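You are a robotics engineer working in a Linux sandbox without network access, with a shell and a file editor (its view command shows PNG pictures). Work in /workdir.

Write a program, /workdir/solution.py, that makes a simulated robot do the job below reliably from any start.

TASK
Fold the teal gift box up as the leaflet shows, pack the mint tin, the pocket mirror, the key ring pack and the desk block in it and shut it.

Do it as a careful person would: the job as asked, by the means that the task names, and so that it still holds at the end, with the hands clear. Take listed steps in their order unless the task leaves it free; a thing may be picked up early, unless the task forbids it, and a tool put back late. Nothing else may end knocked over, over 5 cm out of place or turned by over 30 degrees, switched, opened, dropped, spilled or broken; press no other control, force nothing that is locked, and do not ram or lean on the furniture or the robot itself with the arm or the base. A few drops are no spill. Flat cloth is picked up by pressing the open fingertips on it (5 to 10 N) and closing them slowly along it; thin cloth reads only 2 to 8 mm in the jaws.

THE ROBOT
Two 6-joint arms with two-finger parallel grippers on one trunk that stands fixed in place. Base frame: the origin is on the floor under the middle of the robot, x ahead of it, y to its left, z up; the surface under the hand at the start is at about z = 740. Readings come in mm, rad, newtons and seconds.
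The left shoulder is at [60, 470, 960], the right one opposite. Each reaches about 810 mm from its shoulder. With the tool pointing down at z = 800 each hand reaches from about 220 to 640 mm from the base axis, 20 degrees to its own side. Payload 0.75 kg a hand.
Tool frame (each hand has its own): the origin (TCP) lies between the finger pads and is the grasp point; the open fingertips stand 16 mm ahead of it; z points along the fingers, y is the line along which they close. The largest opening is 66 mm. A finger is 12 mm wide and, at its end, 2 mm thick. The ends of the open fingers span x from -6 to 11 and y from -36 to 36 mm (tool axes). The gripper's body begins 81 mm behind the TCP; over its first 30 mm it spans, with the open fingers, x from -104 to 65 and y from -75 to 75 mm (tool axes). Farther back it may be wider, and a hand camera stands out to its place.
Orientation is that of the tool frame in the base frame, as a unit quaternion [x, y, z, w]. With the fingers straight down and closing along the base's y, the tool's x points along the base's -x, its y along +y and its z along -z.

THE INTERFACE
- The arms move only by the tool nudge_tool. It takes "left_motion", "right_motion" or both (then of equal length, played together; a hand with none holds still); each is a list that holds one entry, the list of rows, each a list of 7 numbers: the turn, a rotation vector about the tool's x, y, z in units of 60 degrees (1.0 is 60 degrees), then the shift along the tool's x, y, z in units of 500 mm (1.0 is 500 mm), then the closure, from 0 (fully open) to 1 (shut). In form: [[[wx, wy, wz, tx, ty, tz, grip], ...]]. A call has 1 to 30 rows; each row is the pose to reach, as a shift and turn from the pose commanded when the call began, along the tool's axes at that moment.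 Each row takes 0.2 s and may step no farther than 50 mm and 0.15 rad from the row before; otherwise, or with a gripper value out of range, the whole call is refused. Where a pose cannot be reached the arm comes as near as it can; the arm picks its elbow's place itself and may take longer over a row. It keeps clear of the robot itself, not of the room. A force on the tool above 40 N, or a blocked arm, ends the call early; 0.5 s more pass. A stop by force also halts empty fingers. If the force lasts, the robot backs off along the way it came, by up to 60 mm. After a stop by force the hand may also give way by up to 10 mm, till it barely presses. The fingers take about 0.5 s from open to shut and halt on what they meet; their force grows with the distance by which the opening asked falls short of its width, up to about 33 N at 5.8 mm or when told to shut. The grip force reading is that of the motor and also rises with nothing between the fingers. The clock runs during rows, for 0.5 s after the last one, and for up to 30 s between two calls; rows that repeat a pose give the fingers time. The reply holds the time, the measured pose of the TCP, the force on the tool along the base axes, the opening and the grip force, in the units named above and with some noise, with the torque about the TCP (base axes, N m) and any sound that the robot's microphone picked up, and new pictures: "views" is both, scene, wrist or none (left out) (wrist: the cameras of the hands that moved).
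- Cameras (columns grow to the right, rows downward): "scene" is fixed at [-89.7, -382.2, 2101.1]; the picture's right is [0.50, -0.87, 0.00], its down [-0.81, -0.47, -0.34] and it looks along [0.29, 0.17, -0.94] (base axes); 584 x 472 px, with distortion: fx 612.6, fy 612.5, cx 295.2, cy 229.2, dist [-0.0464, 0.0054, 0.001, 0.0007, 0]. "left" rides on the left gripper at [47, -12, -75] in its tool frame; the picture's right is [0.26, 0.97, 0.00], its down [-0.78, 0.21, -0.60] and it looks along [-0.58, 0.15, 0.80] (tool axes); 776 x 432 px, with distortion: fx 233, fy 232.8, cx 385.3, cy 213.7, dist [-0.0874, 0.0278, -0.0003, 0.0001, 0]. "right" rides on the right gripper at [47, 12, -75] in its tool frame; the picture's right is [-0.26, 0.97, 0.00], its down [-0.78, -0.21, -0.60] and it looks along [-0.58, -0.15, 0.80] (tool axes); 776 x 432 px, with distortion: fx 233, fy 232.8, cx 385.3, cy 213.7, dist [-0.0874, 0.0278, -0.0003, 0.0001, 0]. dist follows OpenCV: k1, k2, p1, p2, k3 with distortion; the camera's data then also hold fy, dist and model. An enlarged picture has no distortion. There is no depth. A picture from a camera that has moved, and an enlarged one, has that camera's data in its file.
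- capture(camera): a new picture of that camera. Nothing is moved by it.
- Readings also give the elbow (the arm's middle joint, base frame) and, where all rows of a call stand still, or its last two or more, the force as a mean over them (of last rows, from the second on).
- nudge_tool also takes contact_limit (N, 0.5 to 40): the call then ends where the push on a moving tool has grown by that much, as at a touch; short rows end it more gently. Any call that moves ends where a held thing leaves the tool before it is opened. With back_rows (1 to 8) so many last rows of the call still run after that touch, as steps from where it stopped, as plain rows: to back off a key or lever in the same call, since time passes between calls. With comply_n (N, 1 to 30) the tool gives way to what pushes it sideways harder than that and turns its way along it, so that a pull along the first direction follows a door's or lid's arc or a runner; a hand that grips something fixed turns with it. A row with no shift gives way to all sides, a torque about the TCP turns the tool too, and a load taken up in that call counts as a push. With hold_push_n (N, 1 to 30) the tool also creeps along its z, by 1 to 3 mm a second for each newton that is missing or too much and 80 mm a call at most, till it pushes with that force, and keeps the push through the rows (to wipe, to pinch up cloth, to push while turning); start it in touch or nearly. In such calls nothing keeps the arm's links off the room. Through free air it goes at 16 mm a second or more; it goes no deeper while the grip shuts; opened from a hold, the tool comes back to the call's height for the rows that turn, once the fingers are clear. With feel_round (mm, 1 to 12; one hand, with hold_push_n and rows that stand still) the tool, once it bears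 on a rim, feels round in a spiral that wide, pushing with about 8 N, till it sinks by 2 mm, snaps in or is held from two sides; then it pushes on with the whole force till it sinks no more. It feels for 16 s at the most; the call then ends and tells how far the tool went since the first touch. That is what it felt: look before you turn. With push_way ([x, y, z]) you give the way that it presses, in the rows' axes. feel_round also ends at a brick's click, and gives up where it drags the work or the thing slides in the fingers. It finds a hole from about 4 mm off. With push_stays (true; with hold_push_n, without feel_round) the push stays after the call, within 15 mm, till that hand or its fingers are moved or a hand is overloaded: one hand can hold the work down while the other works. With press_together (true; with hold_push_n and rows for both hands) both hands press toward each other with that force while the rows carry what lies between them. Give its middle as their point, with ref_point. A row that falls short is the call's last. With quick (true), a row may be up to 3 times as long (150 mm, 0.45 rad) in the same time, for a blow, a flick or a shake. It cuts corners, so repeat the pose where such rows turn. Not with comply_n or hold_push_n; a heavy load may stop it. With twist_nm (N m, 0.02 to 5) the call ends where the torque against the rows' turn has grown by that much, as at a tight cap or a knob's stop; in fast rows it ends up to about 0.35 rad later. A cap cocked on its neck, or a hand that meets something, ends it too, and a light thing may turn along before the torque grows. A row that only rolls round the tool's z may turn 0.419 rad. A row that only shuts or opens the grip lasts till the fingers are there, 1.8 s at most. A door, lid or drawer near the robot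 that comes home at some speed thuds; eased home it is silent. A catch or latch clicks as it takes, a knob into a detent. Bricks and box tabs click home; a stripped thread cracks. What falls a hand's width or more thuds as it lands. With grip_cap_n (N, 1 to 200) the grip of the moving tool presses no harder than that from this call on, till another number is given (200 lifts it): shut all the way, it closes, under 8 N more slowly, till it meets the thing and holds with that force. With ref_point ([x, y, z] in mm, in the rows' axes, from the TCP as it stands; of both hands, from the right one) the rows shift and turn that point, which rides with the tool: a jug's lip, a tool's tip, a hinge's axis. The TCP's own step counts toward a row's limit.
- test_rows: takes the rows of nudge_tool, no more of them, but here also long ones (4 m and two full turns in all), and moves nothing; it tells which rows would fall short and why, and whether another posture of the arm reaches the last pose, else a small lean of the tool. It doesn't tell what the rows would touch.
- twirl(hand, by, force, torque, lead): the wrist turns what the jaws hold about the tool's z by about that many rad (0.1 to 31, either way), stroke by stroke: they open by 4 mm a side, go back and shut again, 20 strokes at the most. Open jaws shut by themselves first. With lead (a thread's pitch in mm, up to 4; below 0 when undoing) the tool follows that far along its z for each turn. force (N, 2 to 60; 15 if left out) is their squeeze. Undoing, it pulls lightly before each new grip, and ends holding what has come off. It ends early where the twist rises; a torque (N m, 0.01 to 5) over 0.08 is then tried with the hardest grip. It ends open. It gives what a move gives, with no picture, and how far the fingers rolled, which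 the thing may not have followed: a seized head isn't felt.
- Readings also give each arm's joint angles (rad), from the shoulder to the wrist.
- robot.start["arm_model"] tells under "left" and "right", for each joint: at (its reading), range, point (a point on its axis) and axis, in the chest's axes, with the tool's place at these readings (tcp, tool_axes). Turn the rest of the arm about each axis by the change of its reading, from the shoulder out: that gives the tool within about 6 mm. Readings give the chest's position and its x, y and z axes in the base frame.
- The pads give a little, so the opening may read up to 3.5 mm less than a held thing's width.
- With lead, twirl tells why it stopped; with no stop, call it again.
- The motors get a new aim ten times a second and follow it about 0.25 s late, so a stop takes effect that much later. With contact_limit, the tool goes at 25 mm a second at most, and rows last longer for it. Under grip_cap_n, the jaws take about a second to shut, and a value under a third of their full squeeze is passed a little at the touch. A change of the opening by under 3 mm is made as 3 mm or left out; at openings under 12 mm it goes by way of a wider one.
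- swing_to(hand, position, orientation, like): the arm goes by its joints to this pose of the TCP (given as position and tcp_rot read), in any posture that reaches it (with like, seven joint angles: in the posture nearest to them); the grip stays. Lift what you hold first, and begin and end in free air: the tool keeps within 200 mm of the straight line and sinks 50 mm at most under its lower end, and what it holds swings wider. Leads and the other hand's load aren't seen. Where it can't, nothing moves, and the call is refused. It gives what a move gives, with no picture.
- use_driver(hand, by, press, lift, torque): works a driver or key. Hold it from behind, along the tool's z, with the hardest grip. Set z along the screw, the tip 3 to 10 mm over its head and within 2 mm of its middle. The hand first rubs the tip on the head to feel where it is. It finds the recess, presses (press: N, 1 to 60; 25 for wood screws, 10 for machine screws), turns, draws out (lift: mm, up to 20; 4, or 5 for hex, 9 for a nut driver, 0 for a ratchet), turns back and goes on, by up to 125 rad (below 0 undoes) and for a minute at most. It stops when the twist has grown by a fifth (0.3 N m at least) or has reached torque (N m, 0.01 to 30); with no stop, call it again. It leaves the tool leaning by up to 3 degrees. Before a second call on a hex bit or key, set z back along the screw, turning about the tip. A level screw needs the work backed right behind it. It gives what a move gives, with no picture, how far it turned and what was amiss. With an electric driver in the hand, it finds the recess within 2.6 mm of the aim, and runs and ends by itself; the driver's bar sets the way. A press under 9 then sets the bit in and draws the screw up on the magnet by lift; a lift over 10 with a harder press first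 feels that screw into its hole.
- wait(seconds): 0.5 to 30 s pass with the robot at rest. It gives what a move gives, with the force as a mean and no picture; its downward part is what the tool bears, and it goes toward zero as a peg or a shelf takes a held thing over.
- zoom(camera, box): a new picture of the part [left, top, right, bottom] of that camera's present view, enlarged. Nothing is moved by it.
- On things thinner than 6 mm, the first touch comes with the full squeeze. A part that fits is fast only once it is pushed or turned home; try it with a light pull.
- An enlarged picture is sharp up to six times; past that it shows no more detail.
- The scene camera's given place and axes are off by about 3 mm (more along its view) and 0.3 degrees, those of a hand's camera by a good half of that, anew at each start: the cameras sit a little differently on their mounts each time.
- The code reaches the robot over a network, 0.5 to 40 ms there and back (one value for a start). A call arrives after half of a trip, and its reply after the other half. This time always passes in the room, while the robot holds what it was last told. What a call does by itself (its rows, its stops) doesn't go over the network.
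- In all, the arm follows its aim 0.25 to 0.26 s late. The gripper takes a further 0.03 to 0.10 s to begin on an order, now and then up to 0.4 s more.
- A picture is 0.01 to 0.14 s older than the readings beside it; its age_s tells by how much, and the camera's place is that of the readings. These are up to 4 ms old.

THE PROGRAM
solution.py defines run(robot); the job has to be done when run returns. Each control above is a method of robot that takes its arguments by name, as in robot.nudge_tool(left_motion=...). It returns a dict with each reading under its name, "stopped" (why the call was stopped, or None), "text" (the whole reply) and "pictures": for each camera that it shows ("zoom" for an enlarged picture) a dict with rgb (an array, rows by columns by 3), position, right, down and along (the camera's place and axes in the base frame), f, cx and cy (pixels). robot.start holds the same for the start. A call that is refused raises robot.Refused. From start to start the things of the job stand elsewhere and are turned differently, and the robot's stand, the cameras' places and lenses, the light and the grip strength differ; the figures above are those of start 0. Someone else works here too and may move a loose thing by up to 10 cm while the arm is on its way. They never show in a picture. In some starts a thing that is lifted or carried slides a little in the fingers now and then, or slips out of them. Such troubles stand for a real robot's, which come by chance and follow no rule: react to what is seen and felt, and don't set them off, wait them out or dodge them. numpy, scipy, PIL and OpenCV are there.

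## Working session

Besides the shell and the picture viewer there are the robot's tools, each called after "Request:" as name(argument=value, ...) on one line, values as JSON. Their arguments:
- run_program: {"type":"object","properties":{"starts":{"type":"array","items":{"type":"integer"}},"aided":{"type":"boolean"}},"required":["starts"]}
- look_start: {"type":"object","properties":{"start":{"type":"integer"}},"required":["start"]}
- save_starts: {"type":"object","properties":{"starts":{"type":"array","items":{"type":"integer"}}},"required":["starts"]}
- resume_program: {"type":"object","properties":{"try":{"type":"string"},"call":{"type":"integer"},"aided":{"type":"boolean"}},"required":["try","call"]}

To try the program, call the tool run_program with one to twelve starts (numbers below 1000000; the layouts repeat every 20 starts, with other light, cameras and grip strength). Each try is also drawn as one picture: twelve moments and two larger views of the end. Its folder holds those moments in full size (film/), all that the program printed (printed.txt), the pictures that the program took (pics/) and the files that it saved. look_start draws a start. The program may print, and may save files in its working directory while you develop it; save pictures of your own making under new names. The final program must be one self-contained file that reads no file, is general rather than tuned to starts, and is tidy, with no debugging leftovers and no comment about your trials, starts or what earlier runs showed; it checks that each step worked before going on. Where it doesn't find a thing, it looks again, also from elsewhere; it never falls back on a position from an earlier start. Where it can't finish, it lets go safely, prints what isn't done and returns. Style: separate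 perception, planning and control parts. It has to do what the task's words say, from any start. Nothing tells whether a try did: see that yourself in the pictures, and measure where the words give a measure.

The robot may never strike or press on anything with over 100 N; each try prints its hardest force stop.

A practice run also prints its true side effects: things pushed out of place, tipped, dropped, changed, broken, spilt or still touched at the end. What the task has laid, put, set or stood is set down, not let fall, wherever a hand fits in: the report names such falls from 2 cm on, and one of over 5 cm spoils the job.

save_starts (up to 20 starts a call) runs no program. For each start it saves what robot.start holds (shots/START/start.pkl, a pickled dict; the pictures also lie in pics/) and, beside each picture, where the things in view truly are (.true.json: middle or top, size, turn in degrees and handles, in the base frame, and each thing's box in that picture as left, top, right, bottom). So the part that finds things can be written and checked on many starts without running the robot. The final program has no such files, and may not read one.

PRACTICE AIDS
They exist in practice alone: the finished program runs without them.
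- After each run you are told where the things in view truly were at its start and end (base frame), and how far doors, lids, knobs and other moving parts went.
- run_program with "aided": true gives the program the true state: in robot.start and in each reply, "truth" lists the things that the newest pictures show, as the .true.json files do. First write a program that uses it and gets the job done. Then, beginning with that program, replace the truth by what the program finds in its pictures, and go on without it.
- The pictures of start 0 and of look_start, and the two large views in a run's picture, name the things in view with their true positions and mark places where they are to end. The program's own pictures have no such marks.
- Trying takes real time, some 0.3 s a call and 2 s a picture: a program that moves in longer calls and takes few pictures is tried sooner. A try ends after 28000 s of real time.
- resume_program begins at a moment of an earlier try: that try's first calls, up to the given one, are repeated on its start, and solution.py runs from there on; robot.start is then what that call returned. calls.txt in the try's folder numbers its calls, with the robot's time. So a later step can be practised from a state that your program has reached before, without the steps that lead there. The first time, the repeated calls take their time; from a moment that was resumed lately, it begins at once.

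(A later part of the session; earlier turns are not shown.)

```bash
cd /workdir && cat src/60_job.py
```

```text
# ============================================================================
# The job
# ============================================================================

class GiveUp(Exception):
    """A step could not be done."""


def attempts(count, complaint):
    yield from range(count)
    raise GiveUp(complaint)


# Where the box has to stand (x, y, yaw) so that the hands reach each part of the work.
FAR_SIDE = table_pose(340, -218, 178)
NEAR_SIDE = table_pose(388, -218, 174)
EARS = table_pose(370, -212, 180)
INNER_WALL = table_pose(338, -238, 180)
FRONT_WALL = table_pose(330, -205, 180)
LOCKING = table_pose(355, -140, 180)
FAR_WING = table_pose(385, -140, 168)
NEAR_WING = table_pose(405, -140, 180)
PACKING = table_pose(328, -124, 190)

LOCKED = {'front wall': 90.0, 'wall top': 88.0, 'inner wall': 92.0, 'left side': 88.0,
          'right side': 88.0, 'left front ear': 90.0, 'right front ear': 90.0}
DOUBLED = {**LOCKED, 'wall top': 60.0, 'inner wall': 120.0}
FRONT_SETTINGS = [dict(zip(('front wall', 'wall top', 'inner wall'), angles)) for angles in
                  [(wall, 12, 55) for wall in range(0, 70, 3)] + [(90, 84, 95)] +
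                  [(wall, top, 73) for wall in range(36, 70, 3) for top in (15, 35)]]
LID_SETTINGS = [{'back wall': float(wall), 'lid': float(lid)} for wall in range(0, 91, 6)
                for lid in range(0, 97, 6) if 0.2 * wall - 4 < lid < 2.5 * wall + 13]


class Job:
    def __init__(self, robot):
        self.rig = Rig(robot)
        self.hands = self.rig.hands
        self.scene = View(robot.start['pictures']['scene'], camera_pose(robot.start['pictures']['scene']))
        self.scene_error = np.eye(4)
        self.box = Box(table_pose(350, -170, 175))
        self.setback = np.zeros(3)
        self.settled = {}

    def steps(self):
        return [('finding the blank', self.find_blank),
                ('folding the far side', self.fold_far_side),
                ('folding the near side', self.fold_near_side),
                ('folding the ears', self.fold_ears),
                ('raising the front wall', self.raise_front),
                ('locking the front wall', self.lock_front),
                ('creasing the wings and the flap', self.crease_lid_flaps),
                ('raising the back wall', self.raise_back),
                ('packing the items', self.pack),
                ('shutting the lid', self.shut)]

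    # ---- seeing ----

    def scene_view(self, searches=(), margin=50):
        """The scene camera's picture, enlarged about the box."""
        corners = np.vstack([apply(frames[name], panel.outline) for name, panel in PANELS.items()
                             for frames in sample_settings(self.box, searches)])
        pixels = self.scene.pixels(np.vstack([corners + margin * way for way in (X, -X, Y, -Y)]))
        size = np.array(self.scene.evidence.shape[::-1], float)
        low, high = np.clip([pixels.min(0), pixels.max(0)], 0, size)
        half = size / 2 * max(((high - low) / size).max(), 0.2)
        middle = np.clip((low + high) / 2, half, size - half)
        picture = self.rig.scene_picture([*(middle - half), *(middle + half)])
        return View(picture, self.scene_error @ camera_pose(picture))

    def hand_view(self, side):
        picture, mount = self.rig.hand_picture(side)
        hand = self.hands[side]
        return View(picture, hand.tool @ mount @ hand.mount, (1.5, 0.4))

    def look(self, side, *searches):
        """Find the box and its folds, as they lie to the given hand; return that hand's view."""
        views = [self.hand_view(side), self.scene_view(searches)]
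        fit = track(self.box, views, searches)
        if fit.matches[0] < 15 or max(fit.matches) < 80:
            self.search(self.scene_view(margin=600), 70, searches)
            raise Stopped('the box is not where it was')
        error = views[0].eye @ inv(fit.eyes[0])
        below = np.r_[self.hands[side].tool[:2, 3], TABLE]
        level = shifted(about(below, turn(UP, heading(error[:3, 0]))), (apply(error, below) - below) * [1, 1, 0])
        self.box = Box(level @ fit.box.frame, {**fit.box.angles, **self.settled})
        return views[0]

    def search(self, view, least, searches=()):
        """Look for the box all over the table; tell whether so many points of it were seen."""
        guess = Box(locate(self.box, [view], searches, reach=280, swing=60), self.box.angles)
        fit = track(guess, [view], searches)
        if fit.matches[0] >= least:
            self.box.frame = fit.box.frame
        return fit.matches[0] >= least

    # ---- moving ----

    def choose(self, side, options, steps_of):
        """Of several ways to do a thing, the reachable one that turns the wrist least."""
        hand, best = self.hands[side], None
        for option in options:
            steps = steps_of(option)
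            joints, cost = hand.chain.posture(steps[0].tool), 0.0
            for step in steps:
                if joints is not None:
                    joints = hand.chain.inverse(step.tool, joints)
                if joints is not None:
                    cost = max(cost, abs(joints[5]) + 0.3 * abs(joints[5] - hand.aim[5]))
            if joints is not None and (best is None or cost < best[0]):
                best = cost, option
        if best is None:
            raise Stopped(f'the {side} hand cannot reach its work')
        return best[1]

    def withdraw(self, side):
        """Let go after a stop and rise clear of the work."""
        hand = self.hands[side]
        start = hand.tool
        if start[2, 3] < TABLE + 85:
            opening = MAX_OPENING if hand.width > 1 else 0
            for step in (Step(shifted(start, 5 * UP), opening, rows=6),
                         Step(shifted(start, 45 * UP - 45 * start[:3, 2]))):
                with contextlib.suppress(Stopped):
                    self.rig.move(**{side: [step]})
        with contextlib.suppress(Stopped):
            self.rig.anchor(side)

    @contextlib.contextmanager
    def guard(self, *sides):
        """If a motion is stopped, take these hands off the work and go on after the block."""
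        try:
            yield
        except Stopped:
            for side in sides:
                self.withdraw(side)

    def park(self, side):
        if gap(self.hands[side].tool, parking_pose(side))[0] > 40:
            self.rig.travel(side, parking_pose(side))

    def hold_down(self, side, hold):
        self.rig.move(**{side: [hold.above(), hold.above(6)]})
        self.rig.touch_down(side, hold)
        self.rig.move(**{side: [hold.press(rows=2)]})
        return hold

    def stands_at(self, station, leeway=16):
        shift, swing = gap(self.box.frame, station)
        return shift < leeway and swing < leeway / 220

    def bring_to(self, station, leeway=16):
        if self.stands_at(station, leeway):
            return
        too_far = norm((self.box.crease('left side')[0] - SHOULDERS['right'])[:2]) > 580
        if self.box.angles['left side'] < 70:
            self.drag(station)
        elif self.box.lid_angle > 25:
            self.carry('left', 'front wall', station)
        elif too_far and self.box.angles['right side'] > 70:
            self.carry('right', 'right side', station)
        else:
            self.carry('right', 'left side', station)
        self.box.frame = station

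    def drag(self, goal):
        """Press both ends of the blank and slide it to a pose."""
        nearer = np.clip((self.box.point(0, -172)[0] + goal[0, 3]) / 2 - 345, -60, 45)
        plans = {'left': Slide('left', self.box.frame, goal, (nearer, -172)),
                 'right': Slide('right', self.box.frame, goal, (-65, 178))}
        for side, plan in plans.items():
            self.rig.travel(side, plan.above().tool, 0)
        self.rig.move(**{side: plan.touch() for side, plan in plans.items()})
        before = {side: self.hands[side].tool for side in plans}
        self.rig.move(pace=18, **{side: plan.draw() for side, plan in plans.items()})
        for side, plan in plans.items():
            plan.make_up((self.hands[side].tool - before[side])[:3, 3])
        self.rig.move(pace=18, **{side: plan.finish() for side, plan in plans.items()})
        self.park('left')

    def carry(self, side, wall, goal):
        """Shift and turn the box by a standing wall."""
        def plan_for(sign):
            return Carry(self.box, wall, goal, sign)

        sign = self.choose(side, (1, -1), lambda sign: plan_for(sign).take() + plan_for(sign).draw())
        self.rig.travel(side, Carry.over(plan_for(sign).grasp), 44, height=90)
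        self.look(side)
        plan = plan_for(sign)
        self.rig.move(**{side: [Step(plan.over(plan.grasp))] + plan.take()}, grip_cap_n=20)
        self.rig.move(**{side: plan.draw()}, pace=16)
        self.rig.move(**{side: plan.leave()})

    # ---- the blank ----

    def find_blank(self):
        """Find the flat blank, and learn from it how far off the arms' readings are."""
        view = self.scene
        for _ in attempts(3, 'the blank is not found'):
            if self.search(view, 150):
                break
            for side in self.hands:
                self.park(side)
            view = self.scene_view(margin=600)
        sightings = []
        for side, other in (('right', 'left'), ('left', 'right')):
            self.park(other)
            self.learn_arm(side, sightings)
        self.setback = Y * np.clip(self.box.frame[1, 3] + 235, -20, 0)

    def clear_of_tray(self, station):
        """Where the blank lay far to the right, the tray may stand close by."""
        return shifted(station, self.setback)

    def learn_arm(self, side, sightings):
        hand, seen = self.hands[side], 0
        for _ in attempts(2, f'the {side} camera does not see the blank'):
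            for goal in calibration_poses(side, self.box):
                with self.guard(side):
                    self.rig.travel(side, goal, MAX_OPENING, height=0)
                    seen += self.add_sighting(hand, sightings)
            if seen >= 4:
                return

    def add_sighting(self, hand, sightings):
        self.box = track(self.box, [self.scene_view()], []).box
        picture, mount = self.rig.hand_picture(hand.side)
        found = sight_blank(self.box, View(picture, hand.tool @ mount @ hand.mount, (15, 4)))
        if found is None:
            return False
        sightings.append(Sighting(hand.side, hand.joints, mount, inv(self.scene_error) @ found[0], found[1]))
        chains = {side: arm.chain for side, arm in self.hands.items()}
        arms, scene_error = calibrate(chains, sightings, self.box.point(0, 90))
        for side, arm in self.hands.items():
            arm.offsets, arm.mount = arms[side]
        self.box.frame = scene_error @ inv(self.scene_error) @ self.box.frame
        self.scene_error = scene_error
        return True

    # ---- flaps ----

    def fold_flap(self, names, goal, station, searches, along=0.0, roll=48):
        """Fold a flap up from the table stroke by stroke, until it stays at the goal angle."""
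        def stroke_for(sign):
            return FlapStroke(self.box, names, along, sign)

        deepest, creased, rolls = overfold(goal + 7), False, 0
        for attempt in attempts(14, f'the {names[-1]} does not come up'):
            with self.guard('right', 'left'):
                self.bring_to(station)
                sign = self.choose('right', (1, -1), lambda sign: [
                    stroke_for(sign).step(2, part, CARD) for part in (0, 25, roll)])
                self.rig.travel('right', stroke_for(sign).above(75).tool, MAX_OPENING, height=90)
                self.look('right', *searches if attempt else ())
                stroke = stroke_for(sign)
                if stroke.angle >= goal:
                    return
                if not self.stands_at(station, 24):
                    continue
                if stroke.angle < 27:
                    creased |= self.pry(FlapStroke(self.box, names[-1:], along, sign), creased)
                elif stroke.angle < min(70 - 4 * rolls, 66):
                    self.pinch_and_roll(stroke, min(roll + 4 * rolls, 48), 6 * (len(names) - 1))
                    rolls = min(rolls + 1, 3)
                else:
                    self.fold_over(FoldOver(self.box, names, along, sign), deepest)
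                    deepest = min(deepest + 4, 168)

    def approach_flap(self, stroke):
        self.rig.move(right=[stroke.above(60), stroke.above(10), stroke.above(10)])
        self.rig.trim('right')
        self.rig.touch_down('right', stroke)

    def pry(self, stroke, creased):
        """Lift a flap by its edge, gently while it has no crease; tell whether it has one now."""
        self.approach_flap(stroke)
        self.rig.move(right=stroke.take_edge() + stroke.lift(stroke.LEVEL, 3, 2), grip_cap_n=10)
        stroke.press -= max(norm(self.hands['right'].force) - 27, 0)
        if creased:
            stages = (3, 20, 3, 17, 0), (20, 47, 2, 20, 6)
        else:
            stages = (3, 10, 1.5, 17, 3), (10, 17, 1, 18, 3), (17, 47, 1.2, 19, 6)
        for start, end, per_row, squeeze, pause in stages:
            self.rig.move(right=stroke.lift(start, end, per_row), pace=45, grip_cap_n=squeeze)
            if stroke.angle < 10 and self.hands['right'].squeeze < 3:
                break
            if pause:
                self.rig.wait(pause)
        self.rig.move(right=stroke.let_down(end), pace=45)
        return end > 17

    def pinch_and_roll(self, stroke, roll, slack):
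        self.approach_flap(stroke)
        self.rig.move(right=stroke.pinch(20), grip_cap_n=200)
        self.rig.move(right=stroke.roll_over(roll), pace=45)
        self.rig.wait(8)
        self.rig.move(right=stroke.roll_back(roll, springback(90 + roll) - 88 - slack), pace=45)

    def fold_over(self, stroke, angle):
        self.rig.move(right=[stroke.above(70), stroke.above(56, rows=2)])
        self.rig.trim('right')
        self.rig.move(right=[stroke.above(8)])
        self.rig.touch_down('right', stroke)
        self.rig.move(right=stroke.fold(angle), pace=45, grip_cap_n=200)
        self.rig.wait(8)
        self.rig.move(right=stroke.come_back(angle), pace=45)

    def fold_side(self, hand, station, along):
        ears = [{f'{hand} {end} ear': float(angle) for end in ('front', 'back')} for angle in range(-50, 3, 2)]
        self.fold_flap([hand + ' side'], 86, station, [angles_of(hand + ' side', 0, 104), ears], along)

    def fold_far_side(self):
        self.fold_side('left', self.clear_of_tray(FAR_SIDE), 0)

    def fold_near_side(self):
        self.fold_side('right', self.clear_of_tray(NEAR_SIDE), -65)

    def fold_ears(self):
        for name, goal in (('right front ear', 79), ('left front ear', 79),
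                           ('left back ear', 62), ('right back ear', 62)):
            self.fold_ear(name, goal)

    def fold_ear(self, name, goal):
        def stroke_for(sign):
            return EarStroke(self.box, name, sign)
< truncated lines 328-340 >
...e(right=[stroke.step(stroke.start, 65)] * 2)
                self.rig.move(right=stroke.swing_in(), grip_cap_n=15)
                self.rig.wait(4)
                self.rig.move(right=stroke.swing_back())
                self.box.angles[name] = springback(stroke.end)
                strokes += 1

    # ---- the front wall ----

    def look_at_front(self):
        self.look('left', FRONT_SETTINGS, angles_of('left side', 72, 96), angles_of('right side', 72, 96))

    def get_under_front(self, station, along):
        """Hold the base with the right hand and bring the left one down before the front wall."""
        self.bring_to(station)
        self.rig.travel('right', hold_from_behind(self.box).above().tool, 0, height=90)
        self.look('right')
        hold = self.hold_down('right', hold_from_behind(self.box))
        self.rig.travel('left', FrontWall(self.box, along).entry(90).tool, MAX_OPENING)
        self.look_at_front()
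        plan = FrontWall(self.box, along)
        self.rig.move(left=[plan.entry(70), plan.entry(8), plan.entry(8)], grip_cap_n=200)
        self.rig.trim('left')
        return hold, plan

    def work_front(self, hold, steps, **options):
        """The left hand works while the right one braces the base against it."""
        braces = [hold.press(-0.5 * step.wrench[:3] * [1, 1, 0]) for step in steps]
        self.rig.move(left=steps, right=braces, **options)

    def raise_front(self):
        """Crease the inner wall, then the front wall, so that both stay part way up."""
        search = [{'wall top': 0.15 * angle, 'inner wall': 0.85 * angle} for angle in range(0, 111, 2)]
        self.fold_flap(['wall top', 'inner wall'], 58, INNER_WALL, [search], roll=34)
        for _ in attempts(4, 'the front wall does not come up'):
            with self.guard('left', 'right'):
                hold, plan = self.get_under_front(FRONT_WALL, 0)
                self.work_front(hold, plan.scoop() + plan.raise_wall())
                self.rig.wait(6)
                self.work_front(hold, plan.lower_wall())
                self.rig.move(right=hold.leave())
                self.look_at_front()
            self.park('left')
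            if self.box.angles['front wall'] > 30:
                return

    def lock_front(self):
        """Roll the inner wall over the ears and press its tabs home."""
        for _ in attempts(6, 'the tabs of the front wall do not click'):
            with self.guard('right', 'left'):
                self.double_front()
            if self.check_front() > 82:
                self.settled = LOCKED
                self.box.angles.update(LOCKED)
                return

    def check_front(self):
        with self.guard('left'):
            self.rig.travel('left', FrontWall(self.box, 70).overhead().tool, MAX_OPENING)
            self.look_at_front()
        self.park('left')
        return self.box.angles['front wall']

    def double_front(self):
        hold, plan = self.get_under_front(LOCKING, 70)
        self.work_front(hold, plan.scoop() + plan.raise_wall() + plan.bend_in())
        self.rig.trim('left')
        self.work_front(hold, plan.roll_over())
        self.work_front(hold, plan.squeeze(20))
        self.rig.wait(6)
        height = 18
        if self.hands['left'].width < 12:
            self.rig.move(left=plan.squeeze(20), grip_cap_n=12)
            self.rig.move(right=hold.leave())
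            height = self.press_tabs(plan)
            hold = hold_from_behind(self.box)
            self.rig.travel('right', hold.above().tool, height=110)
            self.hold_down('right', hold)
        self.rig.move(left=plan.leave(height))
        self.rig.move(right=hold.leave())

    def press_tabs(self, plan):
        """The left hand pinches both walls at one end; the right one presses the other end down.

        Returns the height at which the left fingertips end.
        """
        def ridge(force, **details):
            return press_ridge(self.box, aside, force, **details)

        right, aside, height, clicks = self.hands['right'], 0.0, 18, self.rig.clicks
        self.box.angles.update(DOUBLED)
        self.rig.travel('right', ridge(0, height=44).tool, 0, height=110)
        self.look('right')
        for _ in range(4):
            self.rig.move(right=[ridge(0, height=8)] * 2)
            self.rig.trim('right')
            for forces in ((14, 14), (24, 32, 38, 38)):
                self.rig.move(right=[ridge(force) for force in forces])
                if right.miss[2] < -8:
                    break
            else:
                height = self.slide_down(plan, clicks)
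                break
            aside -= 3 * np.sign(right.miss @ self.box.direction(Y))
            self.rig.move(right=[Step(shifted(right.tool, (10 - right.miss[2]) * UP), rows=5)])
        self.rig.move(right=[ridge(0, height=6, rows=5), ridge(0, height=44)])
        return height

    def slide_down(self, plan, clicks):
        """The left hand draws the pinched walls down, harder while no new click has been heard."""
        self.rig.move(left=plan.squeeze(15, 20))
        for height, force, pause in ((9, 28, 4), (7, 32, 8)):
            self.rig.move(left=plan.squeeze(height, force))
            if self.rig.clicks == clicks:
                self.rig.wait(pause)
            if self.rig.clicks > clicks:
                break
        return height + self.hands['left'].miss[2]

    # ---- the back wall and the lid ----

    def crease_lid_flaps(self):
        """The wings must stand square to enter the box; the flap stays wider, so that it grips."""
        for name, goal, station, along, roll in (('left lid wing', 88, FAR_WING, 36, 48),
                                                 ('right lid wing', 88, NEAR_WING, -28, 48),
                                                 ('lid flap', 65, NEAR_WING, -12, 40)):
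            self.fold_flap([name], goal, station, [angles_of(name, 0, 108)], along, roll)

    def gauge_lid(self):
        """Read the angles of the back wall and the lid from the scene camera alone."""
        fit = track(self.box, [self.scene_view([LID_SETTINGS])], [LID_SETTINGS])
        self.box.angles.update({name: fit.box.angles[name] for name in LID_SETTINGS[0]})

    def overlook(self, *searches):
        self.rig.travel('left', overlooking_pose(self.box), MAX_OPENING)
        return self.look('left', *searches)

    def raise_back(self):
        """With the left hand on the base: clear the back ears out of the way, then raise the back wall."""
        for attempt in attempts(6, 'the back wall does not come up'):
            with self.guard('right', 'left'):
                self.bring_to(PACKING, 30 if attempt else 16)
                if not attempt:
                    self.park('right')
                self.overlook(*[LID_SETTINGS] if attempt else ())
                if self.box.angles['back wall'] > 34:
                    return
                hold = hold_from_front(self.box)
                self.rig.travel('left', hold.above().tool, 0)
                self.hold_down('left', hold)
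                if self.box.lid_angle < 13:
                    for name in ('right back ear', 'left back ear'):
                        self.push_ear(name)
                    self.lift_lid()
                if self.box.lid_angle < 36:
                    self.raise_lid()
                self.push_back_wall()
                self.rig.move(left=hold.leave())

    def push_ear(self, name):
        for pushes in range(3):
            sign = self.choose('right', (1, -1), lambda sign: EarPush(self.box, name, sign).push())
            plan = EarPush(self.box, name, sign)
            self.rig.travel('right', plan.step(min(plan.start, 50), 70).tool, 0, height=90)
            self.look('right', angles_of(name, 30, 116))
            if self.box.angles[name] > 88 or pushes == 2:
                return
            plan = EarPush(self.box, name, sign)
            self.rig.move(right=[plan.step(plan.start, 70)] + plan.push())
            self.rig.trim('right')
            self.rig.wait(5)
            self.rig.move(right=plan.leave())

    def lift_lid(self):
        sign = self.choose('right', (1, -1), lambda sign: LidLift(self.box, sign).up())
        self.rig.travel('right', Carry.over(LidLift(self.box, sign).flap.grasp), 44, height=90)
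        self.look('right')
        plan = LidLift(self.box, sign)
        self.rig.move(right=[Step(Carry.over(plan.flap.grasp))] + plan.flap.take(), grip_cap_n=20)
        self.rig.move(right=plan.up())
        self.rig.wait(5)
        self.rig.move(right=plan.down())
        self.gauge_lid()
        if self.box.lid_angle < 13:
            raise Stopped('the lid has sunk back')

    @contextlib.contextmanager
    def behind_lid(self):
        """However the work on the lid ends, the right hand then backs away from it."""
        try:
            yield
        finally:
            self.rig.move(right=[Step(away_from_lid(self.box, self.hands['right'].aimed_tool))], pace=22)

    def reachable_sweep(self, sweep_for, end):
        sign = self.choose('right', (1, -1), lambda sign: sweep_for(self.box, sign).sweep(
            self.box.lid_angle, end, stride=10))
        return sweep_for(self.box, sign)

    def raise_lid(self):
        plan = self.reachable_sweep(raising_sweep, 98)
        start = plan.enter()[0].tool
        self.rig.travel('right', shifted(start, -65 * start[:3, 2]), 0, height=180)
        with self.behind_lid():
            self.rig.move(right=plan.enter() + plan.sweep(plan.first, 98))
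            self.rig.wait(7)
            self.rig.move(right=plan.sweep(98, 46, 3, stride=8) + [plan.at(42, 30)])
        self.gauge_lid()
        if self.box.lid_angle < 33:
            raise Stopped('the lid has sunk back')

    def push_back_wall(self):
        sign = self.choose('right', (1, -1), lambda sign: BackWallPush(self.box, sign).push())
        plan = BackWallPush(self.box, sign)
        self.rig.travel('right', plan.entry(120).tool, 0)
        with self.behind_lid():
            self.rig.move(right=plan.push())
            self.rig.wait(10)
            self.rig.move(right=plan.ease_off())

    # ---- packing ----

    def pack(self):
        sights, surveys = {}, 0
        for _ in attempts(14, 'not all of the items are in the box'):
            with self.guard('left'):
                self.bring_to(PACKING, 40)
                inside = self.overlook(LID_SETTINGS)
                missing = [name for name in ITEMS if not self.is_packed(name, inside)]
                if not missing:
                    return
                if missing[0] not in sights:
                    sights = find_items([inside] + self.survey(wide=surveys > 0), (400, 90), 290)
                    surveys += 1
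                self.transfer(missing[0], sights.pop(missing[0]))

    def survey(self, wide):
        views = []
        for goal in survey_poses(wide):
            self.rig.travel('left', goal, MAX_OPENING)
            views.append(self.hand_view('left'))
        return views

    def is_packed(self, name, view):
        sight = item_candidates([view], name, self.box.point(*ITEMS[name].slot), 14, 1.0)[0]
        return sight.score > FAINTLY_SEEN

    def transfer(self, name, sight):
        def plan_for(way):
            return Transfer(self.box, name, sight, *way)

        def key_steps(way):
            plan = plan_for(way)
            return [plan.hover()] + plan.take()[:1]

        left, item = self.hands['left'], ITEMS[name]
        lean = 28 if item.slot[1] > 0 else 16
        way = self.choose('left', [(spin, lean) for spin in range(0, 360, item.spin)], key_steps)
        self.rig.travel('left', plan_for(way).hover().tool, MAX_OPENING, height=100)
        sight = find_item_near(self.hand_view('left'), name, sight)
        if sight.score < CLEARLY_SEEN:
            raise Stopped(f'the {name} is not where it was')
        plan = plan_for(way)
        self.rig.move(left=plan.descend())
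        self.rig.trim('left')
        self.rig.move(left=plan.take(), grip_cap_n=9)
        if abs(left.width - item.width + 1) > 5:
            raise Stopped(f'the {name} is not in the fingers')
        self.rig.move(left=plan.lift(), loaded=True)
        self.rig.travel('left', plan.before_slot().tool, height=0, loaded=True)
        self.rig.move(left=plan.lower(), loaded=True)
        self.rig.trim('left')
        self.rig.move(left=plan.set_down())
        self.rig.move(left=plan.leave())

    # ---- shutting ----

    def shut(self):
        for attempt in attempts(7, 'the lid does not stay shut'):
            with self.guard('left', 'right'):
                self.bring_to(PACKING, 40)
                self.overlook(LID_SETTINGS)
                if self.box.lid_angle > 174:
                    break
                self.sweep_shut(min(15 + 3 * attempt, 24))
                self.rig.wait(5)
        for side in self.hands:
            self.park(side)

    def sweep_shut(self, depth):
        front = FrontWall(self.box)
        self.rig.travel('left', front.backstop(70, 8).tool, 0)
        self.rig.move(left=[front.backstop(0, 8)] * 2)
        self.rig.trim('left')
        self.rig.move(left=[front.backstop()] * 2)
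        lid = self.reachable_sweep(shutting_sweep, 180)
        self.rig.travel('right', away_from_lid(self.box, lid.enter()[0].tool), 0)
        with self.behind_lid():
            self.rig.move(right=lid.enter(), pace=22)
            for start, end in ((lid.first, 135), (135, 153), (153, 163)):
                if end > lid.first:
                    steps = lid.sweep(max(start, lid.first), end, stride=2.5)
                    self.rig.move(right=steps, left=[
                        front.backstop(force=step.wrench[:3] @ front.outward) for step in steps])
            self.rig.move(left=front.tuck(depth))
            self.rig.move(right=[lid.at(168, rows=3), lid.at(172, rows=3)], left=front.guide_down(depth))
            if self.hands['right'].miss[2] > 3:
                raise Stopped('the flap has landed on the wall')
            self.rig.move(left=front.back_to_wall())
            self.rig.move(right=lid.sweep(172, 178))
            self.rig.move(right=[lid.at(180, 0, force, rows=4) for force in (10, 10, 24, 24)])
            self.rig.wait(10)
            self.rig.move(right=[lid.at(180, 3, 0, rows=4), lid.at(180, 20, 0, rows=4), lid.at(180, 60, 0)])
        self.rig.move(left=[front.backstop(0, 8), front.backstop(80, 8)])

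    def let_go(self):
        for side in self.hands:
            with contextlib.suppress(self.rig.robot.Refused):
                self.withdraw(side)


def run(robot):
    job = Job(robot)
    steps = job.steps()
    for number, (_, step) in enumerate(steps):
        try:
            step()
        except (GiveUp, Stopped, robot.Refused) as reason:
            job.let_go()
            print(f'Stopped: {reason}. Not done:', ', '.join(name for name, _ in steps[number:]))
            return
    print('The box is folded, packed and shut.')
```

```bash
cd /workdir && sed -n 1,330p src/40_planning.py
```

```text
# ============================================================================
# Planning
#
# A plan is a list of steps. Each gives the tool's true pose, the opening to
# ask for, and the force and torque that the tool is to put on the work.
# ============================================================================

MAX_OPENING = 66.0
FINGERTIP = 16.0
TRAVEL_HEIGHT = 130.0
SHOULDERS = {'left': np.array([60.0, 470.0, 960.0]), 'right': np.array([60.0, -470.0, 960.0])}

Step = namedtuple('Step', 'tool opening wrench rows', defaults=(None, np.zeros(6), 1))


def tool_axes(closing, toward=X, lean=0.0):
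    """Fingers down and closing along one direction, then the hand leant toward another."""
    closing = unit([closing[0], closing[1], 0])
    upright = np.stack([np.cross(UP, closing), closing, -UP], 1)
    return turn(np.cross(UP, toward), lean) @ upright


def fingertip(point, rotation, opening=None, push=(0, 0, 0), aside=0.0, rows=1):
    """The step that puts a fingertip, so far aside of the tool's axis, at a point."""
    lever = rotation @ [0, aside, FINGERTIP]
    wrench = np.r_[push, np.cross(lever, push) / 1000]
    return Step(pose(point - lever, rotation), opening, wrench, rows)


def reaching_axes(side, *points):
    """The natural orientation for pressing at these points, leant as the reach needs."""
    spans = [(point - SHOULDERS[side]) * [1, 1, 0] for point in points]
    span = max(spans, key=norm)
    lean = math.degrees(math.asin(np.clip((norm(span) - 565) / 216, 0, 0.65)))
    return tool_axes(np.cross(UP, span), -span, lean)


def parking_pose(side):
    sign = 1 if side == 'left' else -1
    return pose([300, sign * 330, TABLE + 240], tool_axes(turn(UP, -sign * 30) @ Y))


class Slide:
    """Steps that press a spot of the box and slide it from one pose to another."""
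    PRESS = 9.0

    def __init__(self, side, start, goal, spot):
        self.path = [apply(blend(start, goal, share), [*spot, CARD]) for share in (0, 0.3, 0.6, 1)]
        self.rotation = reaching_axes(side, *self.path)
        self.down = -self.PRESS * UP
        self.pull = self.down + 0.4 * self.PRESS * unit(self.path[-1] - self.path[0] + 1e-6)
        self.end = self.path[-1]

    def above(self):
        return fingertip(self.path[0] + 75 * UP, self.rotation, 0)

    def touch(self):
        return [fingertip(self.path[0] + 4 * UP, self.rotation),
                fingertip(self.path[0], self.rotation, push=self.down, rows=3)]

    def draw(self):
        return [fingertip(point, self.rotation, push=self.pull) for point in self.path + [self.end]]

    def make_up(self, moved):
        """Aim past the end by as much as the hand has trailed."""
        self.end = self.end + (self.path[-1] - self.path[0] - moved) * [1, 1, 0]

    def finish(self):
        return [fingertip(self.end, self.rotation, push=self.pull, rows=3),
                fingertip(self.end + 8 * UP, self.rotation, rows=2),
                fingertip(self.end + 75 * UP, self.rotation)]


class FlapStroke:
    """Steps that fold a flap up from the table with one hand.

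    The inner fingertip pins the card just inside the crease and the outer
    finger takes the flap's edge. The hand then rolls about the inner tip.
    """
    LEVEL, INSET, PRESS = -2.5, 5.0, 33.0

    def __init__(self, box, names, along, sign):
        crease, self.outward = box.crease(names[0])
        self.origin = crease + CARD / 2 * UP + along * np.cross(UP, self.outward)
        self.sign = sign
        self.angle = sum(box.angles[name] for name in names)
        last = PANELS[names[-1]]
        edge = apply(box.panel_frames()[names[-1]], last.crease + last.width * last.outward)
        self.reach = max((edge - crease) @ self.outward, 0.0)
        self.span = self.reach + self.INSET - 1
        self.deep = last.width
        self.wide = min(self.span + 9, MAX_OPENING)
        self.press = self.PRESS

    def step(self, inset, roll, width, opening=None, height=0.0, press=0.0, rows=1):
        rotation = tool_axes(self.sign * self.outward, -self.outward, roll)
        point = self.origin - (inset + 1) * self.outward + height * UP
        push = -press * (UP + 0.06 * self.outward)
        return fingertip(point, rotation, opening, push, -self.sign * (width / 2 + 1), rows)

    def above(self, height, press=0.0, rows=1):
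        return self.step(self.INSET, self.LEVEL, self.wide, self.wide, height, press, rows)

    def take_edge(self):
        return [self.step(self.INSET, self.LEVEL, self.wide, press=self.PRESS, rows=3),
                self.step(self.INSET, self.LEVEL, self.span, max(self.span - 14, 0), press=self.PRESS),
                self.step(self.INSET, self.LEVEL, self.span, press=self.PRESS, rows=4)]

    def lift(self, start, end, per_row):
        return [self.step(self.INSET, roll, self.span, press=self.press)
                for roll in np.linspace(start, end, math.ceil((end - start) / per_row) + 1)[1:]]

    def let_down(self, roll):
        """Roll back until the crease no longer pushes, then let go."""
        held = self.angle + roll + 5
        slack = max(roll - held + springback(held), 3)
        return [self.step(self.INSET, slack, self.span, press=12, rows=5),
                self.step(self.INSET, slack, self.span, height=4, rows=2),
                self.step(self.INSET + 3, slack, self.wide, self.wide, height=6, rows=2),
                self.step(self.INSET + 3, 0, self.wide, height=75, rows=4)]

    def pinch(self, press):
        return [self.step(self.INSET, self.LEVEL, self.wide, press=press),
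                self.step(2, 0, CARD, 0, press=press, rows=6),
                self.step(2, 0, CARD, 0, press=press, rows=3)]

    def roll_over(self, roll):
        """With the flap pinched, roll clear of the table, so that the card follows freely."""
        return [self.step(2, 0, CARD, height=1.5, rows=4)] + [
            self.step(2, part, CARD, height=1.5)
            for part in np.linspace(0, roll, math.ceil(roll / 3) + 1)[1:]]

    def roll_back(self, start, end):
        steps = [self.step(2, roll, CARD, height=1.5)
                 for roll in np.linspace(start, end, math.ceil((start - end) / 3.5) + 1)[1:]]
        return steps + [self.step(2, end, CARD, height=4, rows=2),
                        self.step(14, end, 30, 30, height=6, rows=3),
                        self.step(14, 0, 30, height=70, rows=4)]


class FoldOver(FlapStroke):
    """Steps that fold a standing flap far over, so that it stays upright.

    The fingers come down astride the flap, the inner tip as far inside the
    crease as the opening allows, and the outer one closes over it.
    """

    def __init__(self, box, names, along, sign):
        super().__init__(box, names, along, sign)
        self.inset = min(self.deep, MAX_OPENING - 8 - self.reach)

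    def above(self, height, press=0.0, rows=1):
        return self.step(self.inset, 2, MAX_OPENING, MAX_OPENING, height, press, rows)

    def leaning(self, angle, press, rows):
        roll = float(np.clip(angle - 84, 2, 44))
        radius = self.deep if angle - roll < 90 else (self.inset * sin(roll) + 1) / sin(angle - roll)
        width = min(self.inset * cos(roll) + radius * cos(angle - roll) + 0.5, MAX_OPENING)
        return self.step(self.inset, roll, width, width, press=press, rows=rows)

    def fold(self, angle):
        return ([self.above(0, 30, rows=2)]
                + [self.leaning(part, 30, 2 if part < 125 else 4)
                   for part in np.linspace(self.angle, angle, 11)])

    def come_back(self, angle):
        steps = [self.leaning(part, np.interp(part, [95, angle], [12, 24]), 2)
                 for part in np.linspace(angle, 85, 8)]
        return ([step._replace(opening=min(step.opening + 8, MAX_OPENING)) for step in steps]
                + [self.above(0, 10, rows=2), self.above(5, rows=2), self.above(75)])


class Carry:
    """Steps that take a standing wall by its faces and slide the box to a pose."""

    def __init__(self, box, name, goal, sign):
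        crease, outward = box.crease(name)
        rotation = tool_axes(sign * outward, outward, 90 - box.angles[name])
        self.grasp = fingertip(crease - 20 * rotation[:, 2], rotation).tool
        self.path = [blend(box.frame, goal, share) @ inv(box.frame) @ self.grasp
                     for share in (0.25, 0.5, 0.75, 1)]

    @staticmethod
    def over(tool):
        return shifted(tool, -55 * tool[:3, 2])

    def take(self):
        return [Step(self.grasp), Step(self.grasp, 0, rows=3), Step(self.grasp, rows=2)]

    def draw(self):
        return [Step(tool) for tool in self.path] + [Step(self.path[-1], rows=2)]

    def leave(self):
        return [Step(self.path[-1], 34, rows=3), Step(self.over(self.path[-1]))]


class EarStroke:
    """Steps that swing an ear inward with one hand.

    The inner fingertip pins the box where the ear is to end, and the outer
    finger closes toward it along an arc about the ear's crease. The hand leans
    more and more away from the side wall on the way.
    """
    PRESS = 24.0

    def __init__(self, box, name, sign):
        self.hinge, self.along = box.crease(name)
        self.inward = -box.crease(PANELS[name].parent)[1]
        self.sign = sign
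        angle = box.angles[name]
        self.start = angle - (29 if angle < 0 else 27 if angle < 66 else 22)
        self.end, *self.leans = (104, 0, 0) if angle < 35 else (139, 0, 18) if angle < 66 else (150, 12, 30)
        self.radius = min(31.5 / sin((self.end + 4 - self.start) / 2), 42)
        self.pin = self.on_arc(self.end + 4, self.radius + 3)

    def on_arc(self, angle, radius):
        point = self.hinge + radius * (cos(angle) * self.along + sin(angle) * self.inward)
        return np.array([point[0], point[1], TABLE + CARD])

    def step(self, angle, height=0.0, press=0.0, rows=1):
        share = (angle - self.start) / (self.end - self.start)
        outer = self.on_arc(angle, self.radius + 6 * share - 3)
        outward, width = unit(outer - self.pin), min(norm(outer - self.pin), MAX_OPENING)
        away = unit(((outer + self.pin) / 2 - self.hinge) * [1, 1, 0])
        lean = np.interp(share, [0, 0.8], self.leans)
        rotation = turn(np.cross(UP, away), lean) @ tool_axes(self.sign * outward, -outward, 3)
        return fingertip(self.pin + (height + 6 * sin(lean)) * UP, rotation, width, -press * UP,
                         -self.sign * (width / 2 + 1), rows)

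    def sweep(self, start, end, press):
        count = math.ceil(abs(end - start) / 10)
        return [self.step(angle, 0, press) for angle in np.linspace(start, end, count + 1)[1:]]

    def swing_in(self):
        return ([self.step(self.start, 5, rows=5), self.step(self.start, 0, self.PRESS, rows=3)]
                + self.sweep(self.start, self.end - 7, self.PRESS))

    def swing_back(self):
        free = max(springback(self.end) - 20, self.start)
        return (self.sweep(self.end - 7, free, self.PRESS)
                + [self.step(free, 5, rows=2), self.step(free, 70)])


class EarPush:
    """Steps that push an ear far in with the closed fingers, while the other hand holds the box."""
    RADIUS, HEIGHT, END = 44.0, 24.0, 155.0

    def __init__(self, box, name, sign):
        self.hinge, self.along = box.crease(name)
        self.inward = -box.crease(PANELS[name].parent)[1]
        behind = unit((self.along + self.inward) * [1, 1, 0])
        self.rotation = tool_axes(sign * behind, behind, 21)
        self.start = box.angles[name] - 30

    def step(self, angle, height=0.0, force=0.0, rows=1):
        point = self.hinge + self.RADIUS * (cos(angle) * self.along + sin(angle) * self.inward)
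        point[2] = TABLE + self.HEIGHT + height
        push = force * (cos(angle) * self.inward - sin(angle) * self.along)
        return fingertip(point, self.rotation, 0, push, rows=rows)

    def push(self):
        return [self.step(self.start, rows=3)] + [
            self.step(angle, force=np.interp(angle, [80, self.END], [0, 3]), rows=2)
            for angle in np.linspace(self.start, self.END, 7)[1:]]

    def leave(self):
        return [self.step(angle, rows=2) for angle in (130, 105, 80)] + [self.step(75, 70)]


class Press:
    """Steps that press down on a point with the closed fingers."""

    def __init__(self, origin, rotation, force):
        self.origin, self.rotation, self.force = origin, rotation, force

    def above(self, height=85, press=0.0, rows=1):
        return fingertip(self.origin + height * UP, self.rotation, 0, -press * UP, rows=rows)

    def press(self, brace=np.zeros(3), rows=1):
        return fingertip(self.origin, self.rotation, push=brace - self.force * UP, rows=rows)

    def leave(self):
        return [self.above(4, rows=4), self.above()]


def hold_from_behind(box):
    back = box.direction(Y)
    return Press(box.point(30, 45, CARD + 2.5), tool_axes(np.cross(back, UP), back, 25), 24)


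def hold_from_front(box):
    point = box.point(15, -35, CARD + 2)
    toward = (SHOULDERS['left'] - point) * [1, 1, 0]
    return Press(point, tool_axes(box.direction(-Y), toward, 23), 24)


def press_ridge(box, aside, force, rows=3, height=0.0):
    """The closed fingers press on top of the doubled front wall, a little against their lean."""
    toward = box.direction(unit([-0.55, 1, 0]))
    return fingertip(box.point(-83, aside - 98.5, 55 - force / 12 + height),
                     tool_axes(box.direction([1, 0.5, 0]), toward, 21), 0,
                     -force * (UP + 0.1 * toward), rows=rows)


class FrontWall:
    """Steps that raise the front wall and roll the inner wall over the ears.

    The outer finger holds the front wall and the inner fingertip guides the
    inner wall. Their places are given as (out from the crease, up from the table).
    """
    LEAN, GRIP = 38.0, 38.0

    def __init__(self, box, along=0.0):
        crease, self.outward = box.crease('front wall')
        self.origin = crease - CARD / 2 * UP + along * box.direction(X)
        self.rest = box.angles['front wall']

    def step(self, outer, lean, width, push=(0, 0), opening=None, rows=1):
        rotation = tool_axes(self.outward, self.outward, lean)
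        point = self.origin + outer[0] * self.outward + outer[1] * UP
        return fingertip(point, rotation, width if opening is None else opening,
                         push[0] * self.outward + push[1] * UP, width / 2, rows)

    def under(self, angle, rows=1):
        """The outer fingertip under the wall at this angle, with the push that it takes."""
        force = 0.13 * max(angle - max(self.rest, springback(angle)), 0)
        return self.step((self.GRIP * cos(angle) + 1.5, self.GRIP * sin(angle) + 1), self.LEAN,
                         MAX_OPENING, (-force * sin(angle), force * cos(angle)), rows=rows)
```

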